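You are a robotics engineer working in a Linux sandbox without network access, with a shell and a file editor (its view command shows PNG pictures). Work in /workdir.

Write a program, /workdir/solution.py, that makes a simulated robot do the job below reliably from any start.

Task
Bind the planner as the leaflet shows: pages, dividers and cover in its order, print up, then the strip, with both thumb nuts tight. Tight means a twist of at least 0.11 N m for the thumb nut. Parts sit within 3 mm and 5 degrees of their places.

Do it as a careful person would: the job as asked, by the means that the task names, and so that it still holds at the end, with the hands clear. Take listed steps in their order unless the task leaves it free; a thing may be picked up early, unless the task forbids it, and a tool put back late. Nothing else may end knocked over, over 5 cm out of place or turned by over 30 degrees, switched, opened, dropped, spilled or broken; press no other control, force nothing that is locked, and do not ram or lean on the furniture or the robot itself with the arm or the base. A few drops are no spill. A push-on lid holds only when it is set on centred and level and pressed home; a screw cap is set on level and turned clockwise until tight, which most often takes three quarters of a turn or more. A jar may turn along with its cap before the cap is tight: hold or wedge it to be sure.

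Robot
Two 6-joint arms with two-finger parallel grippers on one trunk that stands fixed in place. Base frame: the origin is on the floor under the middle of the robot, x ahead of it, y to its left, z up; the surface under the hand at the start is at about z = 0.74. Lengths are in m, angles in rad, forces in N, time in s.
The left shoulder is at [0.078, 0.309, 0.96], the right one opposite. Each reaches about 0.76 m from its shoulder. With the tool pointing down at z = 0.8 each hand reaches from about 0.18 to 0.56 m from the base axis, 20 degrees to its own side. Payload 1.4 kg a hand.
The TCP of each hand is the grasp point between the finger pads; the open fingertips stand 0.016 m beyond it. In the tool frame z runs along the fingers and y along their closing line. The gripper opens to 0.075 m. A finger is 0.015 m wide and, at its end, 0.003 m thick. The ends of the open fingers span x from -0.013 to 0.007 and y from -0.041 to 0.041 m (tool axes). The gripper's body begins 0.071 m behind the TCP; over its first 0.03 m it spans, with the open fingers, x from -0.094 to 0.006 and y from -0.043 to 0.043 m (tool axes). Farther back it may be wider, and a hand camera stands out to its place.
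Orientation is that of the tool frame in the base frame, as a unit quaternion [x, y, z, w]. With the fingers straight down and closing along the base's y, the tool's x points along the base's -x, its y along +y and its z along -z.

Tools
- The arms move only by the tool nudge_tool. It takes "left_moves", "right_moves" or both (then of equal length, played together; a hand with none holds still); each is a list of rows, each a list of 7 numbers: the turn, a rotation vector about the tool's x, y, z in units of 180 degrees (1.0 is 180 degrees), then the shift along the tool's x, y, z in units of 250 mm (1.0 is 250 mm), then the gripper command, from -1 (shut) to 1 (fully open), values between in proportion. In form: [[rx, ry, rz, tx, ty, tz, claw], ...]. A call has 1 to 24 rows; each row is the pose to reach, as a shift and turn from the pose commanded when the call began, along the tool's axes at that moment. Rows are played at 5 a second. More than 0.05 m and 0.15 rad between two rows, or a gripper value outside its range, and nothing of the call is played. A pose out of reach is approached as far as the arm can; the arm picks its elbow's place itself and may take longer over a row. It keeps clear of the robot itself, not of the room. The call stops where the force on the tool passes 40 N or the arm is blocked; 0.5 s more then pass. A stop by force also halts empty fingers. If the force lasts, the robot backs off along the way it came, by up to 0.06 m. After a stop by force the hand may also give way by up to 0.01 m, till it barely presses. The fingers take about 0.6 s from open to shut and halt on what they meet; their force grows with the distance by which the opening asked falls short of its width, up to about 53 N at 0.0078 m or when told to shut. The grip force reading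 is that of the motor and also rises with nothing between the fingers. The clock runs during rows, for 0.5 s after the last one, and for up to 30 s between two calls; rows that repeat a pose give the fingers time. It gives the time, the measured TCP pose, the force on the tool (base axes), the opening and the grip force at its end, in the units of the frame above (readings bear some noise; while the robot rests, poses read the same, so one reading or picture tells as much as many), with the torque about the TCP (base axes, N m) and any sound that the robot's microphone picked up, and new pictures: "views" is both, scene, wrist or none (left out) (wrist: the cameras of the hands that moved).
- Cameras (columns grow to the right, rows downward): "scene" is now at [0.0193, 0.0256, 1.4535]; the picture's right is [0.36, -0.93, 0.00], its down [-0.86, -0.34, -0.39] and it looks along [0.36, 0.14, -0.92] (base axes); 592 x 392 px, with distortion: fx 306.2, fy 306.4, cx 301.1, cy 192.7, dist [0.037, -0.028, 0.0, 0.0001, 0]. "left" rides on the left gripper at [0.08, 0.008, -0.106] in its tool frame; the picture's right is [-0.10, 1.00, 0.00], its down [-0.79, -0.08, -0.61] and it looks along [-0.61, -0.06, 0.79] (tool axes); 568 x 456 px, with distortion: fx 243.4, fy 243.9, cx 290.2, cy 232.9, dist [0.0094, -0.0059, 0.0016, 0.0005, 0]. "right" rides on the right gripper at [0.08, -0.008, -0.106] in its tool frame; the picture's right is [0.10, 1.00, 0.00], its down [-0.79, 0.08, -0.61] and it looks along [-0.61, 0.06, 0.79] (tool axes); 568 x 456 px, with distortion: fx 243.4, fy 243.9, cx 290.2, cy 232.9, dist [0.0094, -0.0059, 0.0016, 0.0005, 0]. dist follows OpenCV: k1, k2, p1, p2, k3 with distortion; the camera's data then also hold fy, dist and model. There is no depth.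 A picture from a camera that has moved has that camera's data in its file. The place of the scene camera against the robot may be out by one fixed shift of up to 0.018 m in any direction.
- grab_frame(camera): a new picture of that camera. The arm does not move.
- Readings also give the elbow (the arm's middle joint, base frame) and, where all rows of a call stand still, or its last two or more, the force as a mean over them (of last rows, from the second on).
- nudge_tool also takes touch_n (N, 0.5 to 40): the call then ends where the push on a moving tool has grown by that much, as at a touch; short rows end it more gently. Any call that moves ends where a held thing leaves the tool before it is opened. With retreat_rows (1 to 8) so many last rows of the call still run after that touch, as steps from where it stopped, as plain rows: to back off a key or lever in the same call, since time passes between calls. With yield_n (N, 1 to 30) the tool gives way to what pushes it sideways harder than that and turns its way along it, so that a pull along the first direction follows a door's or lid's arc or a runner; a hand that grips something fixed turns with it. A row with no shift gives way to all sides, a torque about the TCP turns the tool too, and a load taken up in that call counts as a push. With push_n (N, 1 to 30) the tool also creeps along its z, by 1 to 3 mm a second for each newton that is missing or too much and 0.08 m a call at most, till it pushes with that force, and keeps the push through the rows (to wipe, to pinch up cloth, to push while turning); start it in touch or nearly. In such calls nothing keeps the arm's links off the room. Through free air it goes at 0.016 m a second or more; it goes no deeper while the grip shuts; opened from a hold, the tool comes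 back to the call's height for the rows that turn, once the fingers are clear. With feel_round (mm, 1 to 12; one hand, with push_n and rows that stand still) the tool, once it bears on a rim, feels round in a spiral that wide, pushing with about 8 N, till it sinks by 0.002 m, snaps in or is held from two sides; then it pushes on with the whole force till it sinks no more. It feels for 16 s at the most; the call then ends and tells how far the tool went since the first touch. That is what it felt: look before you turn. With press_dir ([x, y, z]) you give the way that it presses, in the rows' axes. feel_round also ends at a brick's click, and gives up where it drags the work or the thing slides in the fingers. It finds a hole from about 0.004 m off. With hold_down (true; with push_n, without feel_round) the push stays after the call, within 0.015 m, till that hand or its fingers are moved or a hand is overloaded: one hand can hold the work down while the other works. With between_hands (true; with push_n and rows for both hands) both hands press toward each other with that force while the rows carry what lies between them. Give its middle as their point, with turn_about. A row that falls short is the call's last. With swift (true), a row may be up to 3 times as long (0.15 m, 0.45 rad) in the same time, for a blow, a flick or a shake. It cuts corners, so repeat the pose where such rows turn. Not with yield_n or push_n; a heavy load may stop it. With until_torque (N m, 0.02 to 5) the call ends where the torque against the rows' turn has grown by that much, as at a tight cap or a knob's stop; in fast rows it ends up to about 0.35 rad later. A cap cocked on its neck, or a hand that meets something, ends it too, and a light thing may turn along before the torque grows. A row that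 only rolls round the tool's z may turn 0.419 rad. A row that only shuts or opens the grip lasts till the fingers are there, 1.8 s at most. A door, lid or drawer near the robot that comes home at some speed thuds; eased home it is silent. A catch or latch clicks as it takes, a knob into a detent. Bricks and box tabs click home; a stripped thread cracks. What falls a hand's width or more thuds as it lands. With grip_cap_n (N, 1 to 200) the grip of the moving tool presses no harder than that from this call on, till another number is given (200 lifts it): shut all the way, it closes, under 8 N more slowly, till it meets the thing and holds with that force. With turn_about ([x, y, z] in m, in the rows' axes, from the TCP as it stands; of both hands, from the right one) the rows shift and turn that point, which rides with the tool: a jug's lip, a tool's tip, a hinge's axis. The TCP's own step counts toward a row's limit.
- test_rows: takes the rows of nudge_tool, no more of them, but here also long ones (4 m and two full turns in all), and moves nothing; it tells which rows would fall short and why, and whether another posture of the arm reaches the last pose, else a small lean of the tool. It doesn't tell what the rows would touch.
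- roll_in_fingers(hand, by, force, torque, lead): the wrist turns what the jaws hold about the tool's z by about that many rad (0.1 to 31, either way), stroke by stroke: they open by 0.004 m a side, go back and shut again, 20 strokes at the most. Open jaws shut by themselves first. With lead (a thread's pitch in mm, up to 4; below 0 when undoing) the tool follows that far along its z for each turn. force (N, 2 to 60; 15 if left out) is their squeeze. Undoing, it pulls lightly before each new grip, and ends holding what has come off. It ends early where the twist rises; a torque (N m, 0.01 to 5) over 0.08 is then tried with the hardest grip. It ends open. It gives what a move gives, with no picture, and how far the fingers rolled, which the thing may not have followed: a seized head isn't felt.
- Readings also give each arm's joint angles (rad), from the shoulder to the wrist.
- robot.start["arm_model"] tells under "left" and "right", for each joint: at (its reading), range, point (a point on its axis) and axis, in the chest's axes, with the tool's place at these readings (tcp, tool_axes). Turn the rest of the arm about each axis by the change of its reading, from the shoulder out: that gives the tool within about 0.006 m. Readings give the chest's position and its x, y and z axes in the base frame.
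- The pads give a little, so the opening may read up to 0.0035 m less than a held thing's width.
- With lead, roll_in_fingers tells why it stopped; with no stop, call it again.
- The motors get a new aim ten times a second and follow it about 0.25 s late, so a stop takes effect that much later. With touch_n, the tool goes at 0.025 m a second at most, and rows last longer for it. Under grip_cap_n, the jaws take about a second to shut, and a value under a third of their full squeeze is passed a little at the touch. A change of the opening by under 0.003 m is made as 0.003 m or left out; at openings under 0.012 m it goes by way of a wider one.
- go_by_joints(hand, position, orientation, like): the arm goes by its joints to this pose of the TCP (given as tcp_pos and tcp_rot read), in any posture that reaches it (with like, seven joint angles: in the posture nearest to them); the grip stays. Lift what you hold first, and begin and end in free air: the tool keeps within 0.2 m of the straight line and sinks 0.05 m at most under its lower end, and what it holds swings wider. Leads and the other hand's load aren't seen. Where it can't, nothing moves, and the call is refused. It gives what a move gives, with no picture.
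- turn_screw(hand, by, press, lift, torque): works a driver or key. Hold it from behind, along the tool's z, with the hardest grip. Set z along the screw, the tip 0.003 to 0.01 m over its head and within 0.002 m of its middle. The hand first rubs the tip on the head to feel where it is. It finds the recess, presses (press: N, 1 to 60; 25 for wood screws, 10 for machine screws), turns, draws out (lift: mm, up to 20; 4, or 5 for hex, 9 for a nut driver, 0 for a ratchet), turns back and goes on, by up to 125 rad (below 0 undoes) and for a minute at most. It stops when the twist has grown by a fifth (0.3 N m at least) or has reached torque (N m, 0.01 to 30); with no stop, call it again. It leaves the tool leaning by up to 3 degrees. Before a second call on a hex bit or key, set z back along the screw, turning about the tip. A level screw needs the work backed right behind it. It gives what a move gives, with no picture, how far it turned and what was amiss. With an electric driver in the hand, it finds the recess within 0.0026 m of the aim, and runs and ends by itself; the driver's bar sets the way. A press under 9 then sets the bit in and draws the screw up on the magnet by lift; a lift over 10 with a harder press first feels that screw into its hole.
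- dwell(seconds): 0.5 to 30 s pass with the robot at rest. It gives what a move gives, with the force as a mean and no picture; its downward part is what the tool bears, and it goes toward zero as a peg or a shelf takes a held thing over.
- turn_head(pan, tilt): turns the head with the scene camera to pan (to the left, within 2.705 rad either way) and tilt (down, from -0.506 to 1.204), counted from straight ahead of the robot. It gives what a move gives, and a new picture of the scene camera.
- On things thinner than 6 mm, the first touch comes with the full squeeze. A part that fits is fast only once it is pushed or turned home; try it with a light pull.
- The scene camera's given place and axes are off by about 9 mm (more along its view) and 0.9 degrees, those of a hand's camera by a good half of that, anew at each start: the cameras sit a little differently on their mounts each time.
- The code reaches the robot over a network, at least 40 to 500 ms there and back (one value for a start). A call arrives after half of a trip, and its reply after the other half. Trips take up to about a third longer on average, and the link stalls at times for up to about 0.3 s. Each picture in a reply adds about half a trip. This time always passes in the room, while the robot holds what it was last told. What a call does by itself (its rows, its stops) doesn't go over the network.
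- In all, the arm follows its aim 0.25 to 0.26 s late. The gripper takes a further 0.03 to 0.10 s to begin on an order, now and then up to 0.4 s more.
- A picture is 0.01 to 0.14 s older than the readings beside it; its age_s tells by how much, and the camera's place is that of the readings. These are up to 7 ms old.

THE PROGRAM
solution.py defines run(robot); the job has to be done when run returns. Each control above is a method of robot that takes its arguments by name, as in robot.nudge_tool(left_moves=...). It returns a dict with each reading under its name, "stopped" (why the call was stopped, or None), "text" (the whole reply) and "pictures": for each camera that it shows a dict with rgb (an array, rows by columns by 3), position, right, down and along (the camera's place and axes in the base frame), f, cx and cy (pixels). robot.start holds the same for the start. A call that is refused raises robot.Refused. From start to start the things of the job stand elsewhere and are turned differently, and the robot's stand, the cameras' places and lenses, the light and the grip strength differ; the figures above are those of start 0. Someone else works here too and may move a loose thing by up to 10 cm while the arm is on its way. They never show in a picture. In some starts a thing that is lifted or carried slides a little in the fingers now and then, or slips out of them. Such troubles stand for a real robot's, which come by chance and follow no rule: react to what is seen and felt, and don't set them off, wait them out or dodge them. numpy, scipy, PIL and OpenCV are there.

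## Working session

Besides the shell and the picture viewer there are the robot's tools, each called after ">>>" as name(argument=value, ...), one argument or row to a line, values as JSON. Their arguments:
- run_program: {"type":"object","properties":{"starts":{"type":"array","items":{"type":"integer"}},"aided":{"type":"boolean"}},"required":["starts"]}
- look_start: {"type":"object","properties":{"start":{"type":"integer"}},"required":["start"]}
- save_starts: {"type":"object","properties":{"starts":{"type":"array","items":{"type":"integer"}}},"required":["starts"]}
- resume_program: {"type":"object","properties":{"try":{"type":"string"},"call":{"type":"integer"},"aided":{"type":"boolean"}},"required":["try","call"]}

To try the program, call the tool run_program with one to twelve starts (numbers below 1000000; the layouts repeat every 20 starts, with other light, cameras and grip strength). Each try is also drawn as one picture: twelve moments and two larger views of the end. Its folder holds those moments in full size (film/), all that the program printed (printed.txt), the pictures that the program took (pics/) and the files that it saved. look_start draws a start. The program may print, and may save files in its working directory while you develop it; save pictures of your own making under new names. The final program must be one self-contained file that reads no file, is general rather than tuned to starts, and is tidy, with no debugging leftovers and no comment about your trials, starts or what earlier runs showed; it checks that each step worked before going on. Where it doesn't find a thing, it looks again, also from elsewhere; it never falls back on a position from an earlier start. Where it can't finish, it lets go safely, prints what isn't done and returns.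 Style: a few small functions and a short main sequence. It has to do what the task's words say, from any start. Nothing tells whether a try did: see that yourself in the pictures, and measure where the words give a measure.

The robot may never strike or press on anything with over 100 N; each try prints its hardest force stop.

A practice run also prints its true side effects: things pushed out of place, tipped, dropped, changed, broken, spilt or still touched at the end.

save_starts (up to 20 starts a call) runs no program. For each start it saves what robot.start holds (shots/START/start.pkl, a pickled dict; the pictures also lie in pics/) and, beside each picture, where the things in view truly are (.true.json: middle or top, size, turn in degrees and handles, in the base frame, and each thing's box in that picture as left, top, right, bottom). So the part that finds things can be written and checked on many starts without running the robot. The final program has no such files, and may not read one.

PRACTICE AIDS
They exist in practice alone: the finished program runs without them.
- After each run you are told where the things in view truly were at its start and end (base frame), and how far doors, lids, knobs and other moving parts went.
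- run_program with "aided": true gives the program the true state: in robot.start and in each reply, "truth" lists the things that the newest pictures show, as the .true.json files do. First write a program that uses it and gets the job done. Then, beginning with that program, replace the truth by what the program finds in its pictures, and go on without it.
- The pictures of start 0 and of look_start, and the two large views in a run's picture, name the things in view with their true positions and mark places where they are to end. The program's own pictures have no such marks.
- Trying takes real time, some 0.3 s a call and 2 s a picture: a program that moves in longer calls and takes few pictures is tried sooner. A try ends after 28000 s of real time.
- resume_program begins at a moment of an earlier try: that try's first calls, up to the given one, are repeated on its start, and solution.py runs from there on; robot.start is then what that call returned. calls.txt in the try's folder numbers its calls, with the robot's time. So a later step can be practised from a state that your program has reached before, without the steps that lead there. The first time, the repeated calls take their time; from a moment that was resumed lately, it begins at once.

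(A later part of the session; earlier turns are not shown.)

```bash
cd /workdir && sed -n 170,312p src/20_vision.py
```

```text
    peak = (steep >= np.roll(steep, 1, 1)) & (steep > np.roll(steep, -1, 1)) & (abs(ticks) <= reach)
    k = np.clip((steep * peak * np.exp(-(ticks / reach) ** 2)).argmax(1), 1, len(ticks) - 2)
    before, here, after = (steep[np.arange(len(k)), k + d] for d in (-1, 0, 1))
    shift = ticks[k] + 0.25 * np.clip(0.5 * (before - after) / np.minimum(before - 2 * here + after, -1e-6), -1, 1)
    seen = sample(picture.free, pixels) > 0.99
    return pixels + shift[:, None] * out, out, here * (before > 0) * (after > 0) * peak.any(1) * seen


def settle(picture, pose, expected, spread, points, pixels, out, weights, slack):
    """The pose that puts the points on the found edges, held toward the expected pose within the spread."""
    def misses(p):
        return ((picture.project(apply(p, points)) - pixels) * out).sum(1)

    for _ in range(5):
        miss = misses(pose)
        slopes = np.array([misses(pose @ step_of(1e-5 * e)) - miss for e in np.eye(6)]).T / 1e-5
        trust = weights / (1 + (miss / slack) ** 2) / (0.6 + slack) ** 2
        pull = numbers_of(inverse(pose) @ expected) / np.square(spread)
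        normal = slopes.T @ (slopes * trust[:, None]) + np.diag(1 / np.square(spread))
        pose = pose @ step_of(np.linalg.solve(normal, pull - slopes.T @ (trust * miss)))
    return pose, misses(pose)


def spreads(side, height, tilt, yaw):
    return np.array([side, side, height, tilt, tilt, yaw])


def fit_colour(picture, part, expected, spread, reaches, flank):
    """Fits the outline to the patch of the part's colour, which takes in that much of the sides in view."""
    pose, likeness = expected, picture.likeness(part.tint)
    points, normals = rim(part)
    for reach in reaches:
        shape = points - np.outer(facing(picture, pose, points, normals), (0, 0, flank))
        pixels, out, strength = find_edges(picture, likeness, pose, shape, normals, reach)
        pose, _ = settle(picture, pose, expected, spread, shape, pixels, out, 1.0 * (strength > 0.06), reach / 4)
    return pose


def fit_edges(picture, part, pose, expected, spread):
    """Refines the pose on the top face's edges. Gives it with the share of seen edge points that agree."""
    points, normals = rim(part)
    if not part.on_posts:
        points, normals = (np.vstack(pair) for pair in zip((points, normals), hole_rims(part)))
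    for reach in (2.5, 1.5):
        top, foot = (picture.project(apply(pose, points - (0, 0, z))) for z in (0, part.thick))
        pixels, out, _ = find_edges(picture, picture.rgb, pose, points, normals, reach)
        flank = facing(picture, pose, points, normals) * abs(((foot - top) * out).sum(1))
        shape = points - np.outer((flank > 0) & (flank < 2.5), (0, 0, part.thick / 2))
        pixels, out, strength = find_edges(picture, picture.rgb, pose, shape, normals, reach)
        weights = (strength > 4) / (1 + np.minimum(flank, 2))
        pose, miss = settle(picture, pose, expected, spread, shape, pixels, out, weights, 0.35)
    seen = sample(picture.free, top) > 0.99
    return pose, ((abs(miss) < 0.8) & (strength > 4)).sum() / max(seen.sum(), 20)


def nut_edges(picture, pose):
    """Points on those edges of the nut that the camera sees, and the outward direction at each."""
    camera = apply(inverse(pose), picture.pose[:3, 3])
    ring = circle(40) @ turn((0, 0, np.arctan2(camera[1], camera[0]))).T
    edges = [(NUT_RADIUS - CHAMFER, 0, ring), (NUT_RADIUS, CHAMFER, ring[(ring + (0, 0, 0.8)) @ camera > 0]),
             (NUT_RADIUS, NUT_HEIGHT, ring[np.r_[-9:10]])]
    edges += [(NUT_RADIUS, depth, ring[[10, 30]]) for depth in np.linspace(0.003, 0.012, 6)]
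    return np.vstack([r * ways - (0, 0, depth) for r, depth, ways in edges]), np.vstack([ways for *_, ways in edges])


def fit_nut(picture, nut, expected, height, reaches):
    """Fits the upright nut to its patch of brass, then to its edges; its height may be off by about that much."""
    spread = spreads(0.01, height, 0.001, 0.001)
    rough = fit_colour(picture, nut, expected, spread, reaches, nut.thick - CHAMFER)
    (points, normals), ray = nut_edges(picture, rough), (rough - picture.pose)[:3, 3]
    shifts, fits = [*CHAMFER * circle(6), *np.outer((0, height, -height), ray / ray[2])], []
    for pose in [expected] + [frame(way) @ rough for way in shifts]:
        for reach in (1.5, 1.2):
            pixels, out, strength = find_edges(picture, picture.rgb, pose, points, normals, reach)
            pose, miss = settle(picture, pose, expected, spread, points, pixels, out, 1.0 * (strength > 4), 0.5)
        fits.append((np.sqrt(strength) * (strength > 4) * (abs(miss) < 0.8), pose))
    agreement, pose = max(fits, key=lambda fit: fit[0].sum())
    seen = sample(picture.free, picture.project(apply(pose, points))).sum()
    brass = sample(picture.likeness(nut.tint), picture.project(apply(pose, points * (0.5, 0.5, 0)))).mean()
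    return pose, min(1.0, 1.5 * brass, 1.2 * np.count_nonzero(agreement) / max(seen, 40))


def fit_part(picture, part, expected, spread, reaches=(20, 12, 6, 3)):
    """The part's pose near the expected one, and the share of its edge that agrees with the picture."""
    if part.round:
        return fit_nut(picture, part, expected, spread[2], reaches)
    fits = []
    for flank in (part.thick, 0.0, 0.01):
        start = fit_colour(picture, part, expected, spread, reaches, flank)
        fits.append(fit_edges(picture, part, start, expected, spread))
        if fits[-1][1] > 0.93:
            break
    return max(fits, key=lambda fit: fit[1])


def fit_best(picture, part, guesses, spread, reaches=(12, 6, 3)):
    return max((fit_part(picture, part, guess, spread, reaches) for guess in guesses), key=lambda fit: fit[1])


def find_post(picture, strip, hole):
    """Where the post stands in the strip's hole, told by the dark spot that is its flat tip."""
    points = grid(hole, 0.008, 0.0002, 0.0075)
    light = np.log(sample(picture.rgb, picture.project(apply(strip.pose, points))).sum(2) + 20)
    light = np.minimum(light, np.median(light))
    spot = cv2.GaussianBlur(light, (0, 0), 12) - cv2.GaussianBlur(light, (0, 0), 4)
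    spot *= np.exp(-(np.linalg.norm(points[..., :2] - hole, axis=2) / 0.0022) ** 6)
    note('post', strength=spot.max(), off=points[np.unravel_index(spot.argmax(), spot.shape)][:2] - hole)
    return tuple(points[np.unravel_index(spot.argmax(), spot.shape)][:2] if spot.max() > 0.12 else hole)


def face_colours(picture, part, pose):
    face = grid((0, 0), 0.5, 0.02, 0) * (part.length - 0.02, part.width - 0.008, 0)
    pixels = picture.project(apply(pose, face))
    return sample(picture.rgb, pixels)[sample(picture.free, pixels) > 0.99]


def shows_print(picture, part, pose):
    """Whether there is white print on the part's face."""
    rgb = face_colours(picture, part, pose)
    rgb = rgb / np.median(rgb, 0)
    return np.mean((rgb[:, 1] > 1.2 * rgb[:, 2]) & (rgb[:, 2] > 0.95)) > 0.04


def hole_marks(picture, part, pose):
    """How clearly the holes, or the posts that stand in them, show where the pose puts them."""
    if part.on_posts:
        spots = np.array([hole + (0, 0, z) for hole in holes(part) for z in np.linspace(0.002, 0.03, 6)])
        brass = np.clip(-0.2 - 2 * picture.tints[..., 1], 0, 1) * picture.free
        return sample(brass, picture.project(apply(pose, spots))).mean()
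    face = np.median(face_colours(picture, part, pose), 0)
    spots = holes(part)[:, None] + np.vstack([0.0008 * circle(8), 0.006 * circle(8)])
    pixels = picture.project(apply(pose, spots))
    odd = np.linalg.norm(sample(picture.rgb, pixels) - face, axis=2) / np.linalg.norm(face)
    return np.mean((odd[:, :8].mean(1) - odd[:, 8:].mean(1)) * sample(picture.free, pixels).min(1))


def stays_behind(before, after, points):
    """Whether the planner round these points kept its place in the room, rather than in the moved camera's picture."""
    hung, stayed = before.project(points), after.project(points)
    seen = sample(before.free * after.free * (before.likeness("purple") + before.likeness("wood")), hung)
    seen = seen * sample(after.free, stayed) > 0.5
    old, new = (np.log(cv2.GaussianBlur(picture.rgb, (0, 0), 2) + 20) for picture in (before, after))
    changes = [abs(sample(new, pixels) - sample(old, hung))[seen].sum() for pixels in (stayed, hung)]
```

```bash
cd /workdir && cat src/40_find.py src/50_plan.py
```

```text
# ---------------------------------------------------------------- finding things

LOOKOUTS = {"left": [(0.29, 0.5), (0.49, 0.5), (0.49, 0.22), (0.29, 0.22)],
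            "right": [(0.29, -0.22), (0.49, -0.22), (0.49, 0.02), (0.29, 0.02)]}


class Bench:
    """The two arms and what is known about the things on the table."""

    def __init__(self, robot):
        self.arms = [Arm(robot, side) for side in LOOKOUTS]
        colours = ("green", "yellow", "pink")
        self.blocks = [Part(colour + " pages", "pale " + colour, 0.008) for colour in colours]
        self.dividers = [Part(colour + " divider", colour, 0.002) for colour in colours]
        self.sheets = [*itertools.chain(*zip(self.blocks, self.dividers)), Part("front cover", "purple", 0.002, printed=True),
                       Part("strip", "wood", 0.005, width=0.018, hole_y=0.0)]
        self.nuts = [Part("thumb nut", "brass", NUT_HEIGHT, 0.02, 0.02, NUT_RADIUS, 0.0, (x, 0.0))
                     for x in (-HOLE_X, HOLE_X)]
        self.bound = [Part("back cover", "purple", 0.0025, on_posts=True)]
        self.trays, self.racks = [], []

    def loose(self):
        return [part for part in self.sheets + self.nuts if not part.on_posts]

    def top(self):
        """The topmost sheet on the posts; its pose stands for the whole planner."""
        return self.bound[-1]

    def planner(self):
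        """The planner with all that is on it, as a block that reaches up to the tops of the nuts."""
        top = self.top()
        PLANNER.pose = levelled(top.pose @ frame((0, top.hole_y - HOLE_Y, 0)), POST_TOP + 0.011)
        return PLANNER

    def level(self, part):
        """The height at which the part's top face is looked for."""
        if part in self.bound:
            return TABLE + sum(under.thick for under in self.bound[:self.bound.index(part) + 1])
        return part.pose[2, 3] if part.on_posts else part.thick + (TABLE + 0.002 if part.round else RAILS)

    def use(self, arm):
        for other in self.arms:
            if other is not arm:
                other.park()
        return arm


def matches(picture, part, middle, radius, z, count=1, tilts=(0,)):
    """Where the part may lie within the radius, best first, as (quality, pose)."""
    found = []
    for score, pose in find_shapes(picture, part, middle[:2], radius, z, count):
        if score < 0.33:
            break
        if part.round:
            pose, share = fit_nut(picture, part, pose, 0.003, (6, 3))
            found.append((share * min(1.0, score + 0.25), pose))
            continue
        guesses = [pose @ step_of((0, 0, 0, tilt, 0, 0)) for tilt in tilts]
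        pose, share = fit_best(picture, part, guesses, spreads(0.01, 0.008, 0.03 + max(tilts) / 2, 0.05), (10, 5, 3))
        if share < 0.5 or part.tint == "purple" and shows_print(picture, part, pose) != part.printed:
            continue
        if part.on_posts and part.name != "back cover":
            found.append((min(1.0, 1.4 * share) * score, same_way_round(pose, part.pose)))
            continue
        marks, pose = max(((hole_marks(picture, part, p), p) for p in (pose, pose @ HALF_TURN)), key=lambda m: m[0])
        found.append((share * score * np.clip(0.5 + 4 * marks, 0.5, 1), pose))
    return sorted([match for match in found if match[0] > 0.3], key=lambda match: -match[0])


def sightings(bench, picture, part, middle, radius):
    """The matches for the part, less those that the planner, a divider's corner or the other nut would explain."""
    if part.width < 0.03 and not part.on_posts and len(bench.bound) > 1:
        picture.hide(box(bench.planner().pose, PLANNER))
    found = matches(picture, part, middle, radius, bench.level(part), 4 if part.round else 2)
    others = [other for other in bench.dividers + bench.nuts
              if part.round and other is not part and not (part.on_posts or other.on_posts or other.pose is None)]
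    return [match for match in found if all(beyond(other, other.pose, match[1][:3, 3]) > 0.012 for other in others)]


def sightings_on_planner(bench, picture, part):
    """The matches for a part that has fallen on the planner, where it may lean on the posts."""
    level, middle = bench.level(bench.top()) + part.thick, bench.planner().pose[:3, 3]
    found = [match for z in ([level - 0.003] if part.round else [level, (level + POST_TOP) / 2])
             for match in matches(picture, part, middle, 0.09, z, 2, (0, 0.4, -0.4))]
    if part.round:
        return [(quality, pose) for quality, pose in found if beyond(PLANNER, PLANNER.pose, pose[:3, 3]) < 0
                and all(apart(pose, over_posts(bench, nut)) > 0.015 for nut in bench.nuts if nut.on_posts)]
    return found


def distinct(found):
    """The poses of the best matches at different places, best first."""
    places = []
    for _, pose in sorted(found, key=lambda match: -match[0]):
        if all(apart(pose, place) > 0.025 for place in places):
            places.append(pose)
    return places


def survey(bench, shift=0.0):
    """Pictures of the whole table, taken by both hands from above."""
    pictures = []
    for arm in bench.arms:
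        for x, y in LOOKOUTS[bench.use(arm).side]:
            hand = arm.view(np.array((x + shift, y + shift, TABLE)), 0.31, 8 * shift, 0.1 + 0.15 * (x > 0.4))
            if hand is not None:
                arm.travel(hand, step=0.04)
                pictures.append(arm.look())
    return pictures


def hints(bench, pictures, part):
    """The places where the pictures seem to show the part, best first."""
    found = []
    for picture in pictures:
        ray = picture.pose[:3, :3] @ (0, -0.3, 1)
        middle = picture.pose[:3, 3] + ray * (TABLE - picture.pose[2, 3]) / ray[2]
        found += sightings(bench, picture, part, middle, 0.26)
    note('hints', name=part.name, found=sorted(found, key=lambda match: -match[0]))
    return distinct(found)


def close_look(bench, part, place, arm=None, yaw=0.0):
    """The poses in which a close look at the place shows the part, nearest first."""
    arm = bench.use(arm or min(bench.arms, key=lambda a: a.polar(place[:3, 3])[1]))
    maybe_fallen = not part.on_posts and apart(place, bench.planner().pose) < 0.08
    hand = arm.view(place[:3, 3], 0.22 if maybe_fallen else 0.19, yaw)
    if hand is None:
        return []
    arm.travel(hand)
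    picture = arm.look()
    found = sightings_on_planner(bench, picture, part) if maybe_fallen else []
    found = distinct(match for match in found + sightings(bench, picture, part, place[:3, 3], 0.12) if match[0] > 0.4)
    note('inspect', name=part.name, side=arm.side, hint=place, found=found)
    return sorted(found, key=lambda pose: apart(pose, place))


def inspect(bench, part, hint, arm=None, yaw=0.0):
    """Tells whether the part is at the place or nearby, and notes its pose."""
    found = close_look(bench, part, hint, arm, yaw)
    if found and apart(found[0], hint) > 0.03:
        found = close_look(bench, part, found[0], arm, yaw)
    if found:
        part.pose = found[0]
    return bool(found)


def locate(bench, part, arm=None):
    """Looks for the part where it was, then all over the table and on the planner, then from other sides."""
    if part.pose is not None and inspect(bench, part, part.pose, arm):
        return
    for shift in (0.0, 0.05, -0.05):
        places = hints(bench, survey(bench, shift), part)[:4] + ([] if part.on_posts else [bench.top().pose])
        if any(inspect(bench, part, place, yaw=16 * shift) for place in places):
            return
    raise Missing(f"the {part.name} was not found")


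def calibrate_on(bench, arm, parts):
    """Calibrates the arm on whichever of the parts it sees best."""
    for bearing in (0.4, 0.0, 0.8, -0.4):
        middle = bench.use(arm).spot(bearing, 0.35, TABLE)
        arm.travel(arm.view(middle, 0.33), step=0.04)
        picture = arm.look()
        picture.white = picture.find_white()
        found = [(quality - 2 * abs(arm.polar(pose[:3, 3])[1] - 0.36), part, pose) for part in parts
                 for quality, pose in matches(picture, part, middle, 0.25, bench.level(part)) if quality > 0.45]
        if found:
            _, part, pose = max(found, key=lambda match: match[0])
            part.pose, arm.white = levelled(pose, bench.level(part)), picture.white
            if calibrate(arm, part):
                return
    raise Missing(f"the {arm.side} hand's camera could not be calibrated")


def take_stock(bench):
    """Calibrates both arms and finds the parts and their trays."""
    for arm, parts in zip(bench.arms, (bench.blocks, bench.dividers)):
        calibrate_on(bench, arm, parts)
    pictures = survey(bench)
    for part in bench.bound + bench.sheets:
        part.pose = next(iter(hints(bench, pictures, part)), None)
    for nut, pose in zip(bench.nuts, hints(bench, pictures, bench.nuts[0])):
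        nut.pose = pose
    for part in bench.bound + bench.sheets + bench.nuts:
        if part.pose is None:
            locate(bench, part)
    bench.racks = [part.pose for part in bench.sheets]
    for parts in (bench.blocks, bench.dividers):
        x, y, yaw = np.median([(*part.pose[:2, 3], yaw_of(part.pose)) for part in parts], 0)
        bench.trays.append(Part("tray", "grey", 0.012, 0.3, 0.28, pose=flat(x, y, RAILS, yaw) @ frame((0.056, 0, 0))))


# ---------------------------------------------------------------- planning

def grasps(part, threading):
    """Ways to hold the part, as (awkwardness, hand's pose in the part's frame with the fingertips at its top face)."""
    if part.round:
        ways = [(0, 0)] if threading else itertools.product((0, -0.15, 0.2, 0.4, 0.55, 0.65), (0, 0.0025, -0.0025))
        return [(0.1 * abs(pitch) + 0.1 * (pitch > 0.6) + 6 * abs(aside),
                 flat(0, 0, 0, yaw) @ frame((0, aside, 0.006 * np.sin(abs(pitch)))) @ pointing(0, pitch))
                for pitch, aside in ways for yaw in np.radians(range(0, 360, 15))]
    ways = list(itertools.product((0.022, 0.0, -0.022), (0.26, 0.14, 0.4, 0.0), [0]))
    if not threading:
        leans = [s * lean for lean in (0.05, 0.09, 0.12, 0.15, 0.21, 0.27) if lean * part.width < 0.005 for s in (1, -1)]
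        ways += itertools.product([0.025 if part.width > 0.03 else 0.02], (0.14, 0.26, 0.4, 0.52, 0.65), [0] + leans)
    return [(0.15 * abs(pitch - 0.26) + abs(nearer - 0.022) + 0.3 * abs(lean) + (80 * lean * part.width) ** 2,
             flat(0, 0, 0, flip) @ frame((-nearer, 0, 0.006 * np.sin(pitch))) @ pointing(0, pitch, lean))
            for nearer, pitch, lean in ways for flip in (0, np.pi)]


def grasp_depth(bench, part, threading):
    """How far below the part's top face the fingertips go, unless the table stops them."""
    if part.on_posts:
        return bench.level(part) - TABLE + 0.003
    if part.round and not threading:
        return 0.0105
    if touches_planner(bench, part) and part.pose[2, 3] - part.thick > bench.level(bench.top()) - 0.004:
        return 0.8 * part.thick
    return part.thick + (0.001 if 0.004 < part.thick < 0.01 else 0.004)


def touches_planner(bench, part):
    """Whether the loose part lies on the planner or against it."""
    return not part.on_posts and beyond(PLANNER, bench.planner().pose, apply(part.pose, rim(part)[0])).min() < 0


def obstacles(bench, part):
    """The other loose parts and the planner; for a part that touches it, its stack and posts one by one."""
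    planner = [] if part.on_posts else [bench.planner()]
    if touches_planner(bench, part):
        planner = [replace(PLANNER, pose=levelled(PLANNER.pose, bench.level(bench.top())))]
        planner += [replace(nut, pose=over_posts(bench, nut)) for nut in bench.nuts]
    return [other for other in bench.loose() if other is not part] + planner


def claw_for(part):
    """How wide the fingers are opened to take the part."""
    return min(OPEN, part.width + (0.011 if part.round else 0.02))


@functools.cache
def hand_points(opening):
    """Points on the open fingers and under the camera, in the hand's frame."""
    fingers = [(x, side * (opening / 2 + y), -up) for up in (0, 0.005, 0.01, 0.016, 0.035, 0.055) for side in (1, -1)
               for x in np.linspace(-0.004 - 0.96 * up, 0.006, 4) for y in (0, 0.003 + 0.3 * up)]
    return np.array(fingers + [(x, y, -0.105) for x in (0.06, 0.105) for y in (-0.03, 0, 0.03)])


def crowding(bench, part, hand, others):
    """A demerit for an open hand that would come down on a tray's rim or on one of the other things."""
    points = apply(hand, hand_points(claw_for(part)))
    gaps = [np.maximum(abs(beyond(tray, tray.pose, points) + 0.003) - 0.003, points[:, 2] - RAILS) for tray in bench.trays]
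    gaps += [np.maximum(beyond(other, other.pose, points), points[:, 2] - other.pose[2, 3])
             for other in others if apart(other.pose, hand) < 0.25]
    return 20 * np.clip(0.006 - np.min(gaps, 0), 0, 0.01).max() + 100 * np.clip(0.004 - np.min(gaps, 0), 0, 0.008).mean()


def repeats(part, hand):
    """How often the part has been taken like that before."""
    return sum(apart(hand, other) < 0.008 and np.linalg.norm(turn_of(inverse(hand) @ other)) < 0.1 for other in part.tried)


def holds(bench, part, pose, threading):
    """The arms and grasps that can take the part from that pose, as (ease, awkwardness, arm, grasp)."""
    low, others = raised(pose, -grasp_depth(bench, part, threading)), obstacles(bench, part)
    options = [(arm.ease(low @ grasp), cost, arm, grasp) for cost, grasp in grasps(part, threading) for arm in bench.arms]
    options = [(ease, cost + crowding(bench, part, low @ grasp, others) + 0.05 * repeats(part, low @ grasp), arm, grasp)
               for ease, cost, arm, grasp in options if ease > ENOUGH]
    return sorted(options, key=lambda option: option[1] - option[0])


def best_hold(part, options, goal):
    """Of the holds, the best (merit, arm, grasp) that also reaches the goal; without one, the arm is None."""
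    best = (-np.inf, None, None)
    for ease, cost, arm, grasp in options:
        if ease - cost > best[0]:
            hand = arm.placing(part, goal, grasp)
            ease = min(ease, arm.ease(hand), 5 * (STEADY_REACH - arm.polar(hand[:3, 3])[1]))
            if ease > ENOUGH and ease - cost > best[0]:
                best = (ease - cost, arm, grasp)
    return best


def over_posts(bench, part, planner=None):
    """The part's pose with its holes on the posts and its underside at their tips."""
    top = bench.top()
    return (top.pose if planner is None else planner) @ frame(
        (part.post[0], part.post[1] + top.hole_y - part.hole_y, POST_TOP - bench.level(top) + part.thick))


def clearance(bench, part, pose, trays=True):
    """How far the part at that pose would be from everything else."""
    points = apply(pose, rim(part)[0][::4])
    return min(beyond(other, other.pose, points).min() for other in bench.trays * trays + obstacles(bench, part))


def table_spots(bench, part, yaws):
    """Free poses for the part on the cloth between the trays, each with a demerit for being cramped."""
    middle = (bench.trays[0].pose[:3, 3] + bench.trays[1].pose[:3, 3]) / 2
    poses = [flat(middle[0] + x, middle[1] + y, part.pose[2, 3], yaw) for x in np.arange(-0.09, 0.1, 0.03)
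             for y in np.arange(-0.12, 0.13, 0.03) for yaw in ([0] if part.round else yaws)]
    spots = [(clearance(bench, part, pose), pose) for pose in poses]
    return [(4 * max(0, 0.04 - free), pose) for free, pose in spots if free > 0.015]


def work_pose(bench):
    """Where the planner should lie so that the arms can bring as much as possible straight to its posts."""
    top = bench.top()
    options = {part: holds(bench, part, part.pose, True) for part in bench.loose() if not part.round}
    options = {part: ways for part, ways in options.items() if ways}

    def merit(demerit, pose):
        sheets = [max(best_hold(part, ways, over_posts(bench, part, pose))[0], -0.1) for part, ways in options.items()]
        posts = [max(min(arm.room(frame(post) @ pointing(arm.polar(post)[0] + roll)) for roll in (-0.7, 0.7))
                     for arm in bench.arms) for post in apply(levelled(pose, POST_TOP), holes(top)) - (0.015, 0, 0)]
        return np.mean(sheets or 0) + 0.3 * min(sheets or [0]) + min(min(posts), 0.15) - demerit

    here = (2 * max(0, 0.02 - clearance(bench, top, top.pose)) - (0.04 if top is bench.bound[0] else 0.25), top.pose)
    return max([here] + table_spots(bench, top, np.radians(range(0, 360, 15))), key=lambda spot: merit(*spot))[1]


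def free_spots(bench, part):
    """Poses in the trays and on the cloth where the part can be put down, each with a demerit."""
    if part.round:
        spots = [(0.12, levelled(rack @ frame((0, y, 0)), TRAY + part.thick))
                 for rack in bench.racks[:6] for y in (0, 0.022, -0.022)]
    else:
        spots = [(0, levelled(rack, RAILS + part.thick) @ flip) for rack in bench.racks * (not part.on_posts)
                 for flip in (np.eye(4), HALF_TURN)]
    spots = [(demerit, pose) for demerit, pose in spots if clearance(bench, part, pose, trays=False) > 0.012]
    return spots + [(0.1 + demerit, levelled(pose, part.pose[2, 3] if part.on_posts else TABLE + part.thick))
                    for demerit, pose in table_spots(bench, part, np.radians(range(0, 360, 30)))]


def stopover(bench, part, goal, threading, detour=True):
    """A free pose to which one hold brings the part, and from which another, or two more, reach the goal; or None."""
    first = holds(bench, part, part.pose, False)
    second = [hold for hold in holds(bench, part, goal, threading) if best_hold(part, [hold], goal)[1] is not None]
    spots = [(best_hold(part, first, pose)[0] - demerit, pose) for demerit, pose in free_spots(bench, part)]
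    spots = sorted((spot for spot in spots if spot[0] > -np.inf), key=lambda spot: -spot[0])
    merit, pose = max(((merit + best_hold(part, second, pose)[0], pose) for merit, pose in spots),
                      key=lambda spot: spot[0], default=(-np.inf, None))
    if merit > -np.inf:
        return pose
    return next((pose for _, pose in spots[:20 * detour]
                 if stopover(bench, replace(part, pose=pose), goal, threading, False) is not None), None)
```

```bash
cd /workdir && cat src/60_handle.py
```

```text
# ---------------------------------------------------------------- handling

NUT_SEAT = NUT_HEIGHT + 0.002
DODGES = [(0, 0), (1, 0), (-1, 0), (0.5, 0.9), (0.5, -0.9), (1.9, 0), (-0.5, 0.9), (-0.5, -0.9), (-1.9, 0)]


def sight(picture, part, radius=0.0):
    """Measures the resting part afresh."""
    guesses = [part.pose]
    if radius:
        _, found = find_shapes(picture, part, part.pose[:2, 3], radius, part.pose[2, 3])[0]
        guesses.append(same_way_round(found, part.pose) @ inverse(levelled(part.pose)) @ part.pose)
    pose, share = fit_best(picture, part, guesses, spreads(0.01, 0.004, 0.01 + 0.2 * tilt_of(part.pose), 0.05))
    note('sight', name=part.name, share=share, pose=pose, was=part.pose)
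    if share < (0.25 if part.round and apart(pose, part.pose) < 0.0025 else 0.55):
        raise Trouble(f"could not make out the {part.name}")
    part.pose = pose if tilt_of(pose) > 0.05 else flat(*pose[:3, 3], yaw_of(part.pose if part.round else pose))


def spans(arm, part):
    """Whether the shut fingers stand as far apart as the part is wide."""
    return abs(arm.opening + 0.001 - part.width) < 0.002


def holds_load(arm):
    return arm.load is not None and spans(arm, arm.load)


def check_hold(arm):
    if not holds_load(arm):
        raise Trouble(f"lost hold of the {arm.load.name}")


def reach_around(bench, arm, part, grasp, threading):
    """Lowers the open fingers on both sides of the part till they are deep enough or stand on something."""
    depth, push = grasp_depth(bench, part, threading), 0.0
    for leeway in np.linspace(0.003, 0.0035 if threading else 0.0055, 6) + 0.001 * (not part.round):
        arm.move(raised(part.pose @ grasp, -depth - push), step=0.008, learn=0)
        sight(arm.look(), part)
        miss = apply(inverse(part.pose), arm.hand[:3, 3]) - grasp[:3, 3]
        note('grasp', name=part.name, miss=miss, depth=depth)
        if abs(miss[:2]).max() > leeway:
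            arm.move(raised(part.pose @ grasp, 0.008))
            push = 0.0
        elif -miss[2] > max(depth - 0.002, 0.6 * depth):
            return arm.relax() if -miss[2] > depth - 0.0005 else None
        elif push and -miss[2] > min(0.7 * part.thick - 0.001, 0.45 * depth):
            return None
        elif push > 0.007:
            break
        else:
            push += min(depth + miss[2], 0.004)
    raise Trouble(f"could not get the fingers round the {part.name}")


def pick_up(bench, arm, part, grasp, threading):
    """Takes hold of the part, looking again at each stage of the way down."""
    bench.use(arm).claw = claw_for(part)
    part.tried.append(part.pose @ grasp)
    for height, radius in ((0.045, 0.03), (0.008, 0)):
        if arm.room(raised(part.pose @ grasp, height)) < 0 or not arm.travel(raised(part.pose @ grasp, height)):
            raise Trouble(f"could not reach the {part.name}")
        sight(arm.look(), part, radius)
    reach_around(bench, arm, part, grasp, threading)
    held = inverse(arm.hand) @ part.pose
    held[1, 3] = 0
    if part.round and threading:
        held[2, 3] = -NUT_SEAT
    arm.grip(0.0, grip_cap_n=FULL_GRIP if part.round and threading else 10)
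    note('gripped', name=part.name, opening=arm.opening)
    arm.load, arm.grasp = part, inverse(held)
    check_hold(arm)


def holding(arm, pose):
    """The hand's pose that brings its load to that pose."""
    return arm.placing(arm.load, pose, arm.grasp)


def carry(arm, pose):
    reached = arm.travel(holding(arm, pose), step=0.025)
    check_hold(arm)
    if not reached:
        raise Trouble(f"was stopped while carrying the {arm.load.name}")


def measure_load(arm):
    """Measures how the part sits in the hand. Gives the picture, with the part masked."""
    part, picture = arm.load, arm.look()
    check_hold(arm)
    spread = spreads(0.004, 0.0002 if part.round else 0.004, 0.08, 0.04)
    pose, share = fit_part(picture, part, arm.carried, spread, reaches=(16, 10, 6, 3))
    note('load', name=part.name, share=share, slip=numbers_of(inverse(arm.carried) @ pose))
    if share < 0.55:
        raise Trouble(f"could not make out the {part.name} in the hand")
    arm.grasp = inverse(pose) @ arm.hand
    picture.hide(box(pose, part), 2)
    return picture


def rise(arm):
    arm.move(raised(arm.hand, max(0.01, CLEAR + 0.005 - arm.hand[2, 3])), step=0.012)


def let_go(arm):
    """Opens the hand a little and draws it straight up."""
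    arm.grip(min(OPEN, arm.opening + 0.013))
    arm.load = None
    rise(arm)


def set_down(arm, pose):
    """Lays the held part down at that pose."""
    carry(arm, raised(pose, 0.012))
    arm.move(holding(arm, raised(pose, -0.003)), step=0.005, learn=0)
    arm.load.pose = pose
    let_go(arm)


def shift(bench, part, goal):
    """Moves the part to the goal with one hold."""
    _, arm, grasp = best_hold(part, holds(bench, part, part.pose, False), goal)
    if arm is None:
        raise Trouble(f"found no way to move the {part.name}")
    pick_up(bench, arm, part, grasp, False)
    set_down(arm, goal)
    locate(bench, part, arm)


def rake(bench, part):
    """Draws a sheet that lies too far away for any hold nearer, with the fingertips behind its far edge."""
    def behind(way, gap, z):
        far = np.sign(np.sin(arm.polar(part.pose[:3, 3])[0] - yaw_of(part.pose)))
        return levelled(part.pose) @ flat(way[0], far * (part.width / 2 + gap), z, far * np.pi / 2) @ pointing(0, way[1])

    arm = bench.use(min(bench.arms, key=lambda a: a.polar(part.pose[:3, 3])[1]))
    way = max(itertools.product((0, 0.015, -0.015, 0.03, -0.03), (0.26, 0.4, 0.52, 0.65, 0.72)),
              key=lambda way: min(arm.ease(behind(way, 0.011, 0)), 0.12) - 0.5 * abs(way[0]) - 0.1 * way[1])
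    note('rake', way=way, ease=arm.ease(behind(way, 0.011, 0)))
    if part.round or arm.ease(behind(way, 0.011, 0)) < 0:
        raise Missing(f"the {part.name} is out of reach")
    arm.claw = 0.05 + 0.6 * abs(way[0])
    for height, radius in ((0.04, 0.03), (0.01, 0)):
        arm.travel(behind(way, 0.011, height))
        sight(arm.look(), part, radius)
    arm.move(behind(way, 0.011, -0.004), behind(way, -0.016, -0.004), step=0.008, learn=0)
    rise(arm)
    locate(bench, part, arm)


def bring_nearer(bench, part, goal, threading):
    """Moves the part to a place from which it is easier to take it to the goal."""
    spot = stopover(bench, part, goal, threading)
    if spot is None:
        rake(bench, part)
    else:
        shift(bench, part, spot)


def hold_for(bench, part, goal, threading):
    """The arm and grasp that take the part to the goal, after bringing it within reach first if need be."""
    for _ in range(5):
        _, arm, grasp = best_hold(part, holds(bench, part, part.pose, threading), goal)
        if arm is not None:
            return arm, grasp
        bring_nearer(bench, part, goal, threading)
    raise Trouble(f"found no way to reach the {part.name}")


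def settle_planner(bench):
    """Moves the planner to where both arms can work on it, unless it lies well."""
    top = bench.top()
    locate(bench, top)
    goal = work_pose(bench)
    note('work', pose=goal, was=top.pose)
    if goal is not top.pose and top.name != "strip":
        hold_for(bench, top, goal, False)
        shift(bench, top, goal)


# ---------------------------------------------------------------- binding

def measure_planner(bench, arm, part, grasp):
    """Measures the planner with the empty hand, from where it is going to hold the part over the posts."""
    def hover(height):
        return arm.placing(part, raised(over_posts(bench, part), height - part.thick), grasp)

    bench.use(arm).claw = OPEN
    arm.travel(hover(0.04))
    try:
        sight(arm.look(), bench.top(), 0.03)
    except Trouble:
        settle_planner(bench)
        raise
    arm.home_in(hover(0.001))
    picture = arm.look()
    sight(picture, bench.top())
    if part.round:
        part.post = find_post(picture, bench.top(), (np.copysign(HOLE_X, part.post[0]), 0.0))


def mark(bench, arm):
    """Where to bring the held part: over the posts, but a little to another side after each miss."""
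    part = arm.load
    dodge = turn((0, 0, yaw_of(arm.hand @ pointing(0)))) @ (*DODGES[part.misses % len(DODGES)], 0)
    return frame(dodge * (0.0009 if part.round else 0.0016)) @ over_posts(bench, part)


def misses_posts(bench, arm, planner):
    """From one picture: how far each hole's lower mouth is from its post's tip, in the planner's axes."""
    picture, top, part = measure_load(arm), bench.top(), arm.load
    pose, share = fit_part(picture, top, planner, spreads(0.0007, 0.0003, 0.001, 0.002), reaches=(4,))
    note('planner', share=share, moved=numbers_of(inverse(planner) @ pose))
    top.pose = levelled(pose) if share > 0.5 else planner
    misses = apply(inverse(mark(bench, arm)) @ arm.carried, holes(part)) - holes(part)
    note('misses', misses=misses)
    return misses


def line_up(bench, arm, planner):
    """Brings the held part's holes just over the posts. Gives their height above the tips."""
    part, height = arm.load, 0.003
    carry(arm, raised(over_posts(bench, part, planner), 0.018))
    misses = misses_posts(bench, arm, planner)
    for leeway in np.linspace(*(0.0004, 0.0013) if part.round else (0.0007, 0.0019), 7):
        hand = holding(arm, raised(mark(bench, arm), height))
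        if arm.room(hand) < 0:
            raise Trouble(f"the {part.name} has turned in the fingers")
        arm.home_in(hand)
        misses = misses_posts(bench, arm, planner)
        if np.linalg.norm(misses[:, :2], axis=1).max() < leeway:
            break
        height += 0.002 * (misses[:, 2].min() < 0)
    return misses[:, 2].mean()


def thread(bench, arm):
    """Slides the held sheet down the posts and lets go of it just over the others."""
    part, planner = arm.load, bench.top().pose
    for _ in range(4):
        height = line_up(bench, arm, planner)
        arm.move(raised(arm.hand, -height - 0.007), step=0.005, learn=0)
        if misses_posts(bench, arm, planner)[:, 2].max() < -0.003:
            break
        part.misses += 1
        arm.move(raised(arm.hand, 0.018), step=0.008, hold=1)
    else:
        raise Trouble(f"could not get the {part.name} on the posts")
    way, short = POST_TOP - bench.level(bench.top()), max(-arm.grasp[2, 3] - part.thick + 0.001, 0.002)
    arm.move(holding(arm, raised(mark(bench, arm), short - way)), step=0.006, learn=0)
    if misses_posts(bench, arm, planner)[:, 2].max() > -0.004:
        raise Trouble(f"could not slide the {part.name} down the posts")
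    part.pose = raised(over_posts(bench, part), -way)
    let_go(arm)


def check_seat(arm, part):
    """Sees that the sheet lies flat where it was let go."""
    for _ in range(3):
        pose, share = fit_part(arm.look(), part, part.pose, spreads(0.005, 0.004, 0.03, 0.05))
        miss = numbers_of(inverse(part.pose) @ pose)
        note('seat', name=part.name, share=share, miss=miss)
        if share > 0.55 and (abs(miss) < spreads(0.012, 0.004, 0.05, 0.15)).all():
            part.pose = levelled(pose)
            return
        arm.move(raised(arm.hand, 0.02))
    raise Trouble(f"could not seat the {part.name}")


def fetch(bench, part):
    """Takes the part in a way that suits the posts. Gives the arm."""
    if part.round or touches_planner(bench, part):
        bring_nearer(bench, part, over_posts(bench, part), True)
    arm, grasp = hold_for(bench, part, over_posts(bench, part), True)
    measure_planner(bench, arm, part, grasp)
    pick_up(bench, arm, part, grasp, True)
    return arm


def bind(bench, part):
    """Puts one sheet on the posts, unless it has dropped onto them."""
    locate(bench, part)
    seat = raised(over_posts(bench, part), bench.level(bench.top()) - POST_TOP)
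    if (abs(numbers_of(inverse(seat) @ same_way_round(part.pose, seat))) < spreads(0.01, 0.006, 0.06, 0.07)).all():
        part.pose = levelled(same_way_round(part.pose, seat))
    else:
        arm = fetch(bench, part)
        thread(bench, arm)
        check_seat(arm, part)
    part.on_posts = True
    bench.bound.append(part)
```

```bash
cd /workdir && cat src/70_nuts.py src/80_main.py; cat devwrap.py
```

```text
# ---------------------------------------------------------------- nuts

SINK, PITCH, GRIP_DEPTH = 0.0027, 0.0008, 0.011
FREE_RUN = 2 * np.pi * (POST_TOP - SINK - TABLE - 0.040) / PITCH
RUN_DOWN, NIP_UP = dict(push_n=14, until_torque=0.1), dict(push_n=26, until_torque=0.24)


def on_post(bench, nut):
    """Where the nut sits on its post after the turns that it has had."""
    return raised(over_posts(bench, nut), -SINK - PITCH * min(nut.turned, FREE_RUN) / (2 * np.pi))


def stroke_for(bench, arm, spot, firm):
    """The hand's poses along the longest clockwise stroke in reach; in a firm one the fingertips stay over the strip."""
    def fits(hand):
        return arm.ease(hand) > ENOUGH and (not firm or abs(np.sin(yaw_of(hand) - yaw_of(bench.top().pose))) > 0.5)

    hands = [frame(spot) @ pointing(arm.polar(spot)[0] + roll) for roll in np.arange(1.7, -1.71, -0.1)]
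    run = max((list(run) for fit, run in itertools.groupby(hands, fits) if fit), key=len, default=[])
    spare = max(0, len(run) - 11) // 2
    return run[spare:spare + 11] if firm else run


def twist(arm, nut, angle, effort, drag=(0, 0, 0)):
    """Turns the held nut on, pressing the planner to the table so that it stays. Tells whether the nut resisted."""
    arm.play([arm.aim] * 5, push_n=effort["push_n"])
    start = arm.hand
    if arm.move(frame(drag) @ start @ flat(0, 0, 0, angle), hold=0, **effort):
        note('twisted', torque=arm.reply[arm.side + '_torque'][2], force=arm.reply[arm.side + '_finger_force'])
        arm.rest()
    nut.turned += (yaw_of(start) - yaw_of(arm.hand) + 1) % (2 * np.pi) - 1
    note('twist', angle=angle, turned=nut.turned, sunk=1e3 * (start - arm.hand)[2, 3], stopped=arm.stopped[:60])
    return "torque" in arm.stopped


def comes_off(bench, arm):
    """Draws the held nut a little up and across the strip. Tells whether the planner stays behind."""
    def see():
        picture = arm.look()
        picture.hide(box(arm.carried, arm.load), 2)
        return picture

    start, across, before = arm.hand, bench.top().pose[:3, 1], see()
    aside = frame(np.copysign(0.012, -start[:3, 0] @ across) * across)
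    arm.move(raised(start, 0.008), aside @ raised(start, 0.008), step=0.005, learn=0)
    if stays_behind(before, see(), grid(start[:2, 3], 0.03, 0.001, TABLE + 0.038)):
        return True
    arm.move(raised(start, 0.004), start, step=0.005, learn=0)
    return False


def set_on(bench, arm):
    """Starts the held nut on its post's thread, makes sure that it has caught, and lets go."""
    nut = arm.load
    for _ in range(5):
        height = line_up(bench, arm, bench.top().pose)
        arm.move(raised(arm.hand, -height - 0.004), step=0.004, learn=0)
        free = [wrap(yaw_of(arm.hand) - yaw_of(hand)) for hand in stroke_for(bench, arm, arm.hand[:3, 3], False)]
        nut.turned = 0.0
        twist(arm, nut, min(1.0, max(free + [0])), RUN_DOWN)
        if not comes_off(bench, arm):
            nut.on_posts, nut.pose = True, on_post(bench, nut)
            return let_go(arm)
        nut.misses += 1
        sight(measure_load(arm), bench.top())
    raise Trouble("could not start the thumb nut on its post")


def sits_on_post(bench, nut):
    """Sees whether the nut is on its post."""
    seated = replace(nut, on_posts=True, pose=on_post(bench, nut))
    for yaw in (0.0, 0.8, -0.8):
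        found = close_look(bench, seated, seated.pose, yaw=yaw)
        if found and apart(found[0], seated.pose) < 0.015:
            nut.pose = found[0]
            return True
    return False


def put_on(bench, nut):
    """Starts the nut on its post, unless it is there already."""
    locate(bench, bench.top())
    nut.on_posts = (nut.on_posts or nut.misses > 0) and sits_on_post(bench, nut)
    if not nut.on_posts:
        locate(bench, nut)
        set_on(bench, fetch(bench, nut))


def sight_nut(bench, arm, nut):
    """Measures the nut on its post, and with it the planner. Gives the angle by which that has swung clockwise."""
    def purple(pose):
        pixels = picture.project(apply(pose, cover))
        return ((sample(picture.likeness("purple"), pixels) - 0.3) * sample(picture.free, pixels)).sum()

    picture, strip = arm.look(), bench.top()
    sight(picture, nut, 0.025)
    cover = grid((0.01, 0.01), 0.5, 0.02, -strip.thick) * (0.15, 0.037, 1) - (0, 0.0275, 0)
    before, middle = yaw_of(strip.pose), frame((-nut.post[0], -nut.post[1], 0))
    strip.pose = max((flat(*nut.pose[:2, 3], strip.pose[2, 3], yaw) @ middle for yaw in np.radians(range(360))), key=purple)
    note('strip', pose=strip.pose, swing=wrap(before - yaw_of(strip.pose)), score=purple(strip.pose))
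    return wrap(before - yaw_of(strip.pose))


def plan_stroke(bench, arm, nut):
    """The hand's first pose, the angle and the effort for the nut's next stroke."""
    firm = nut.turned > FREE_RUN - 2.5
    hands = stroke_for(bench, arm, raised(nut.pose, -GRIP_DEPTH)[:3, 3], firm)
    if len(hands) < 6:
        raise Trouble("had no room to turn the thumb nut")
    return hands[0], min(0.1 * (len(hands) - 1), max(1.0, FREE_RUN - 1.5 - nut.turned)), NIP_UP if firm else RUN_DOWN


def stroke(bench, arm, nut, home):
    """Takes the nut afresh for one stroke, and steers the creeping planner back home. Tells whether it resisted."""
    start, angle, effort = plan_stroke(bench, arm, nut)
    for leeway in np.linspace(0.0022, 0.0046, 5):
        arm.home_in(frame(raised(nut.pose, -GRIP_DEPTH)[:3, 3], start[:3, :3]))
        sight(arm.look(), nut)
        miss = apply(inverse(arm.hand), nut.pose[:3, 3]) + (0, 0, GRIP_DEPTH)
        note('around', miss=miss)
        if abs(miss).max() < leeway:
            break
    else:
        raise Trouble("could not get the fingers round the thumb nut")
    arm.grip(0.0, grip_cap_n=FULL_GRIP)
    if not spans(arm, nut):
        raise Trouble("missed the thumb nut")
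    resisted = twist(arm, nut, angle, effort, np.clip(0.4 * (home - nut.pose)[:3, 3] * (1, 1, 0), -0.004, 0.004))
    let_go(arm)
    return resisted


def tighten(bench, nut):
    """Screws the nut down till it drags the pressed planner round with it, or resists again and again."""
    put_on(bench, nut)
    note('state', bench=bench)
    arm = max(bench.arms, key=lambda a: sum(len(stroke_for(bench, a, nut.pose[:3, 3], firm)) for firm in (False, True)))
    bench.use(arm).claw, home, stops = 0.045, nut.pose, 0
    for strokes in range(100):
        arm.travel(raised(plan_stroke(bench, arm, nut)[0], 0.02))
        swing, past = sight_nut(bench, arm, nut) * (strokes > 0), nut.turned - FREE_RUN
        nut.tight = swing > 0.12 and past > 1.5 or stops > 2 and past > 8
        if nut.tight or past > 45:
            return
        stops = (stops + 1) * stroke(bench, arm, nut, home)
        arm.claw = 0.045


# ---------------------------------------------------------------- the job

def recover(bench):
    """After a mishap: lays back what is still held and lifts the open hands."""
    for arm in bench.arms:
        if holds_load(arm):
            rise(arm)
            try:
                set_down(arm, arm.load.pose)
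            except Trouble as trouble:
                print(trouble)
        if arm.load is not None:
            arm.load.pose = levelled(arm.carried, arm.load.pose[2, 3])
        if arm.load is not None or arm.hand[2, 3] < CLEAR:
            let_go(arm)
        arm.claw = OPEN


def insist(bench, step, *parts):
    """Does the step, and starts it afresh if something goes wrong."""
    for _ in range(12):
        try:
            return step(bench, *parts)
        except Trouble as trouble:
            print(f"Trying again: {trouble}.")
            note('trouble', name=str(trouble))
            recover(bench)
    raise Missing("a step failed again and again")


def run(robot):
    bench = Bench(robot)
    try:
        take_stock(bench)
        insist(bench, settle_planner)
        for step, parts in ((bind, bench.sheets), (put_on, bench.nuts), (tighten, bench.nuts)):
            for part in parts:
                note('state', bench=bench)
                insist(bench, step, part)
    except (Missing, robot.Refused) as reason:
        print(f"Giving up: {reason}.")
        recover(bench)
    note('state', bench=bench)
    for arm in bench.arms:
        arm.park()
    undone = [part.name for part in bench.sheets if not part.on_posts] + [nut.name for nut in bench.nuts if not nut.tight]
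    print(f"Not done: {', '.join(undone)}." if undone else "The planner is bound and both thumb nuts are tight.")
import sys as _sys, pickle as _pickle, traceback as _tb, time as _time
np.set_printoptions(precision=4, suppress=True, linewidth=170)
LOG = []
def _strip(r):
    r = dict(r)
    if r.get('pictures'):
        r['pictures'] = {c: dict(p, rgb=cv2.imencode('.png', p['rgb'])[1]) for c, p in r['pictures'].items()}
    return r
def _state(b):
    return dict(arms=[dict({k: v for k, v in vars(a).items() if k not in ('robot', 'chain', 'reply', 'load')}, held=None if a.load is None else (b.bound[:1] + b.sheets + b.nuts).index(a.load)) for a in b.arms],
                parts=[vars(p) for p in b.bound[:1] + b.sheets + b.nuts], trays=[vars(t) for t in b.trays], racks=b.racks)
def note(tag, **kw):
    if 'bench' in kw: kw['bench'] = _state(kw['bench'])
    LOG.append(dict(call='note', tag=tag, kw=_pickle.loads(_pickle.dumps(kw)), r={}))
def restore(robot, st):
    st0 = dict(robot.start); pics = {}
    for side in ('left', 'right'):
        r = robot.grab_frame(camera=side); pics[side] = r['pictures'][side]
    st0['pictures'] = pics
    if 'arm_model' not in st0: print('no arm_model', list(st0))
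    robot.start = st0
    b = Bench(robot)
    for a, d in zip(b.arms, st['arms']):
        for k in ('offsets', 'base', 'white', 'eye', 'trim'): setattr(a, k, d.get(k, getattr(a, k)))
        a.claw = min(OPEN, a.opening)
        if d.get('held') is not None: a.load, a.grasp, a.claw = (b.bound[:1] + b.sheets + b.nuts)[d['held']], d['grasp'], 0.0
    for p, d in zip(b.bound[:1] + b.sheets + b.nuts, st['parts']): vars(p).update(d)
    b.bound += [p for p in b.sheets if p.on_posts]
    b.trays = [Part(**t) for t in st['trays']]; b.racks = st['racks']
    return b
class _Proxy:
    def __init__(s, robot):
        s._r = robot; s.start = robot.start; s.Refused = robot.Refused; s.truth = {}
        s._see(robot.start)
    def _see(s, r):
        for t in r.get('truth') or []:
            s.truth[t['name']] = t
    def __getattr__(s, name):
        f = getattr(s._r, name)
        def call(**kw):
            try:
                r = f(**kw)
            except s.Refused as e:
                LOG.append(dict(call=name, kw=kw, r={}, refused=str(e))); raise
            s._see(r)
            LOG.append(dict(call=name, kw=kw, r=_strip(r)))
            return r
        return call
def logged(main):
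    def run(robot):
        t0 = _time.process_time()
        try:
            main(_Proxy(robot))
        except Exception:
            _e = _sys.exc_info(); print(" > ".join(f"{f.name}:{f.lineno}" for f in _tb.extract_tb(_e[2])[1:]), repr(_e[1]))
        print('calls', sum(e['call'] != 'note' for e in LOG), 'cpu %.0f' % (_time.process_time() - t0))
        if type(robot).__name__ != 'Replay':
            _pickle.dump((_strip(robot.start), LOG), open('log.pkl', 'wb'))
    return run
def true_pose(t):
    return flat(t['centre'][0], t['centre'][1], t['foot_top_z'][1], np.radians(t['yaw']))
_look = Arm.look
def _noted_look(self):
    p = _look(self)
    LOG[-1]['view'] = dict(pose=p.pose, white=self.white, hand=self.hand, opening=self.opening, side=self.side)
    return p
Arm.look = _noted_look
def tell(robot, tag, arm=None):
    r = robot.grab_frame(camera=arm.side if arm else 'scene')
    print(tag, ' | '.join('%s %s %s yaw %d tilt %d' % (t['name'][-5:], t['centre'][:2], t['foot_top_z'], t['yaw'], t['tilt']) for t in r['truth']
                     if ('nut' in t['name'] and t['centre'][2] > 0.77) or 'strip' in t['name']),
          *([np.round(arm.reply[arm.side + '_wrist_force'], 1), np.round(arm.reply[arm.side + '_torque'], 2), 'z %.1f' % (arm.hand[2, 3] * 1e3), 'j6 %.2f' % arm.joints[5]] if arm else []))
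def say(tag, r):
    print(tag, r['stopped'], '|', ' '.join(l for l in r['text'].split('\n') if not l.startswith(('left_', 'right_', 'chest', 'head')))[:420])
```

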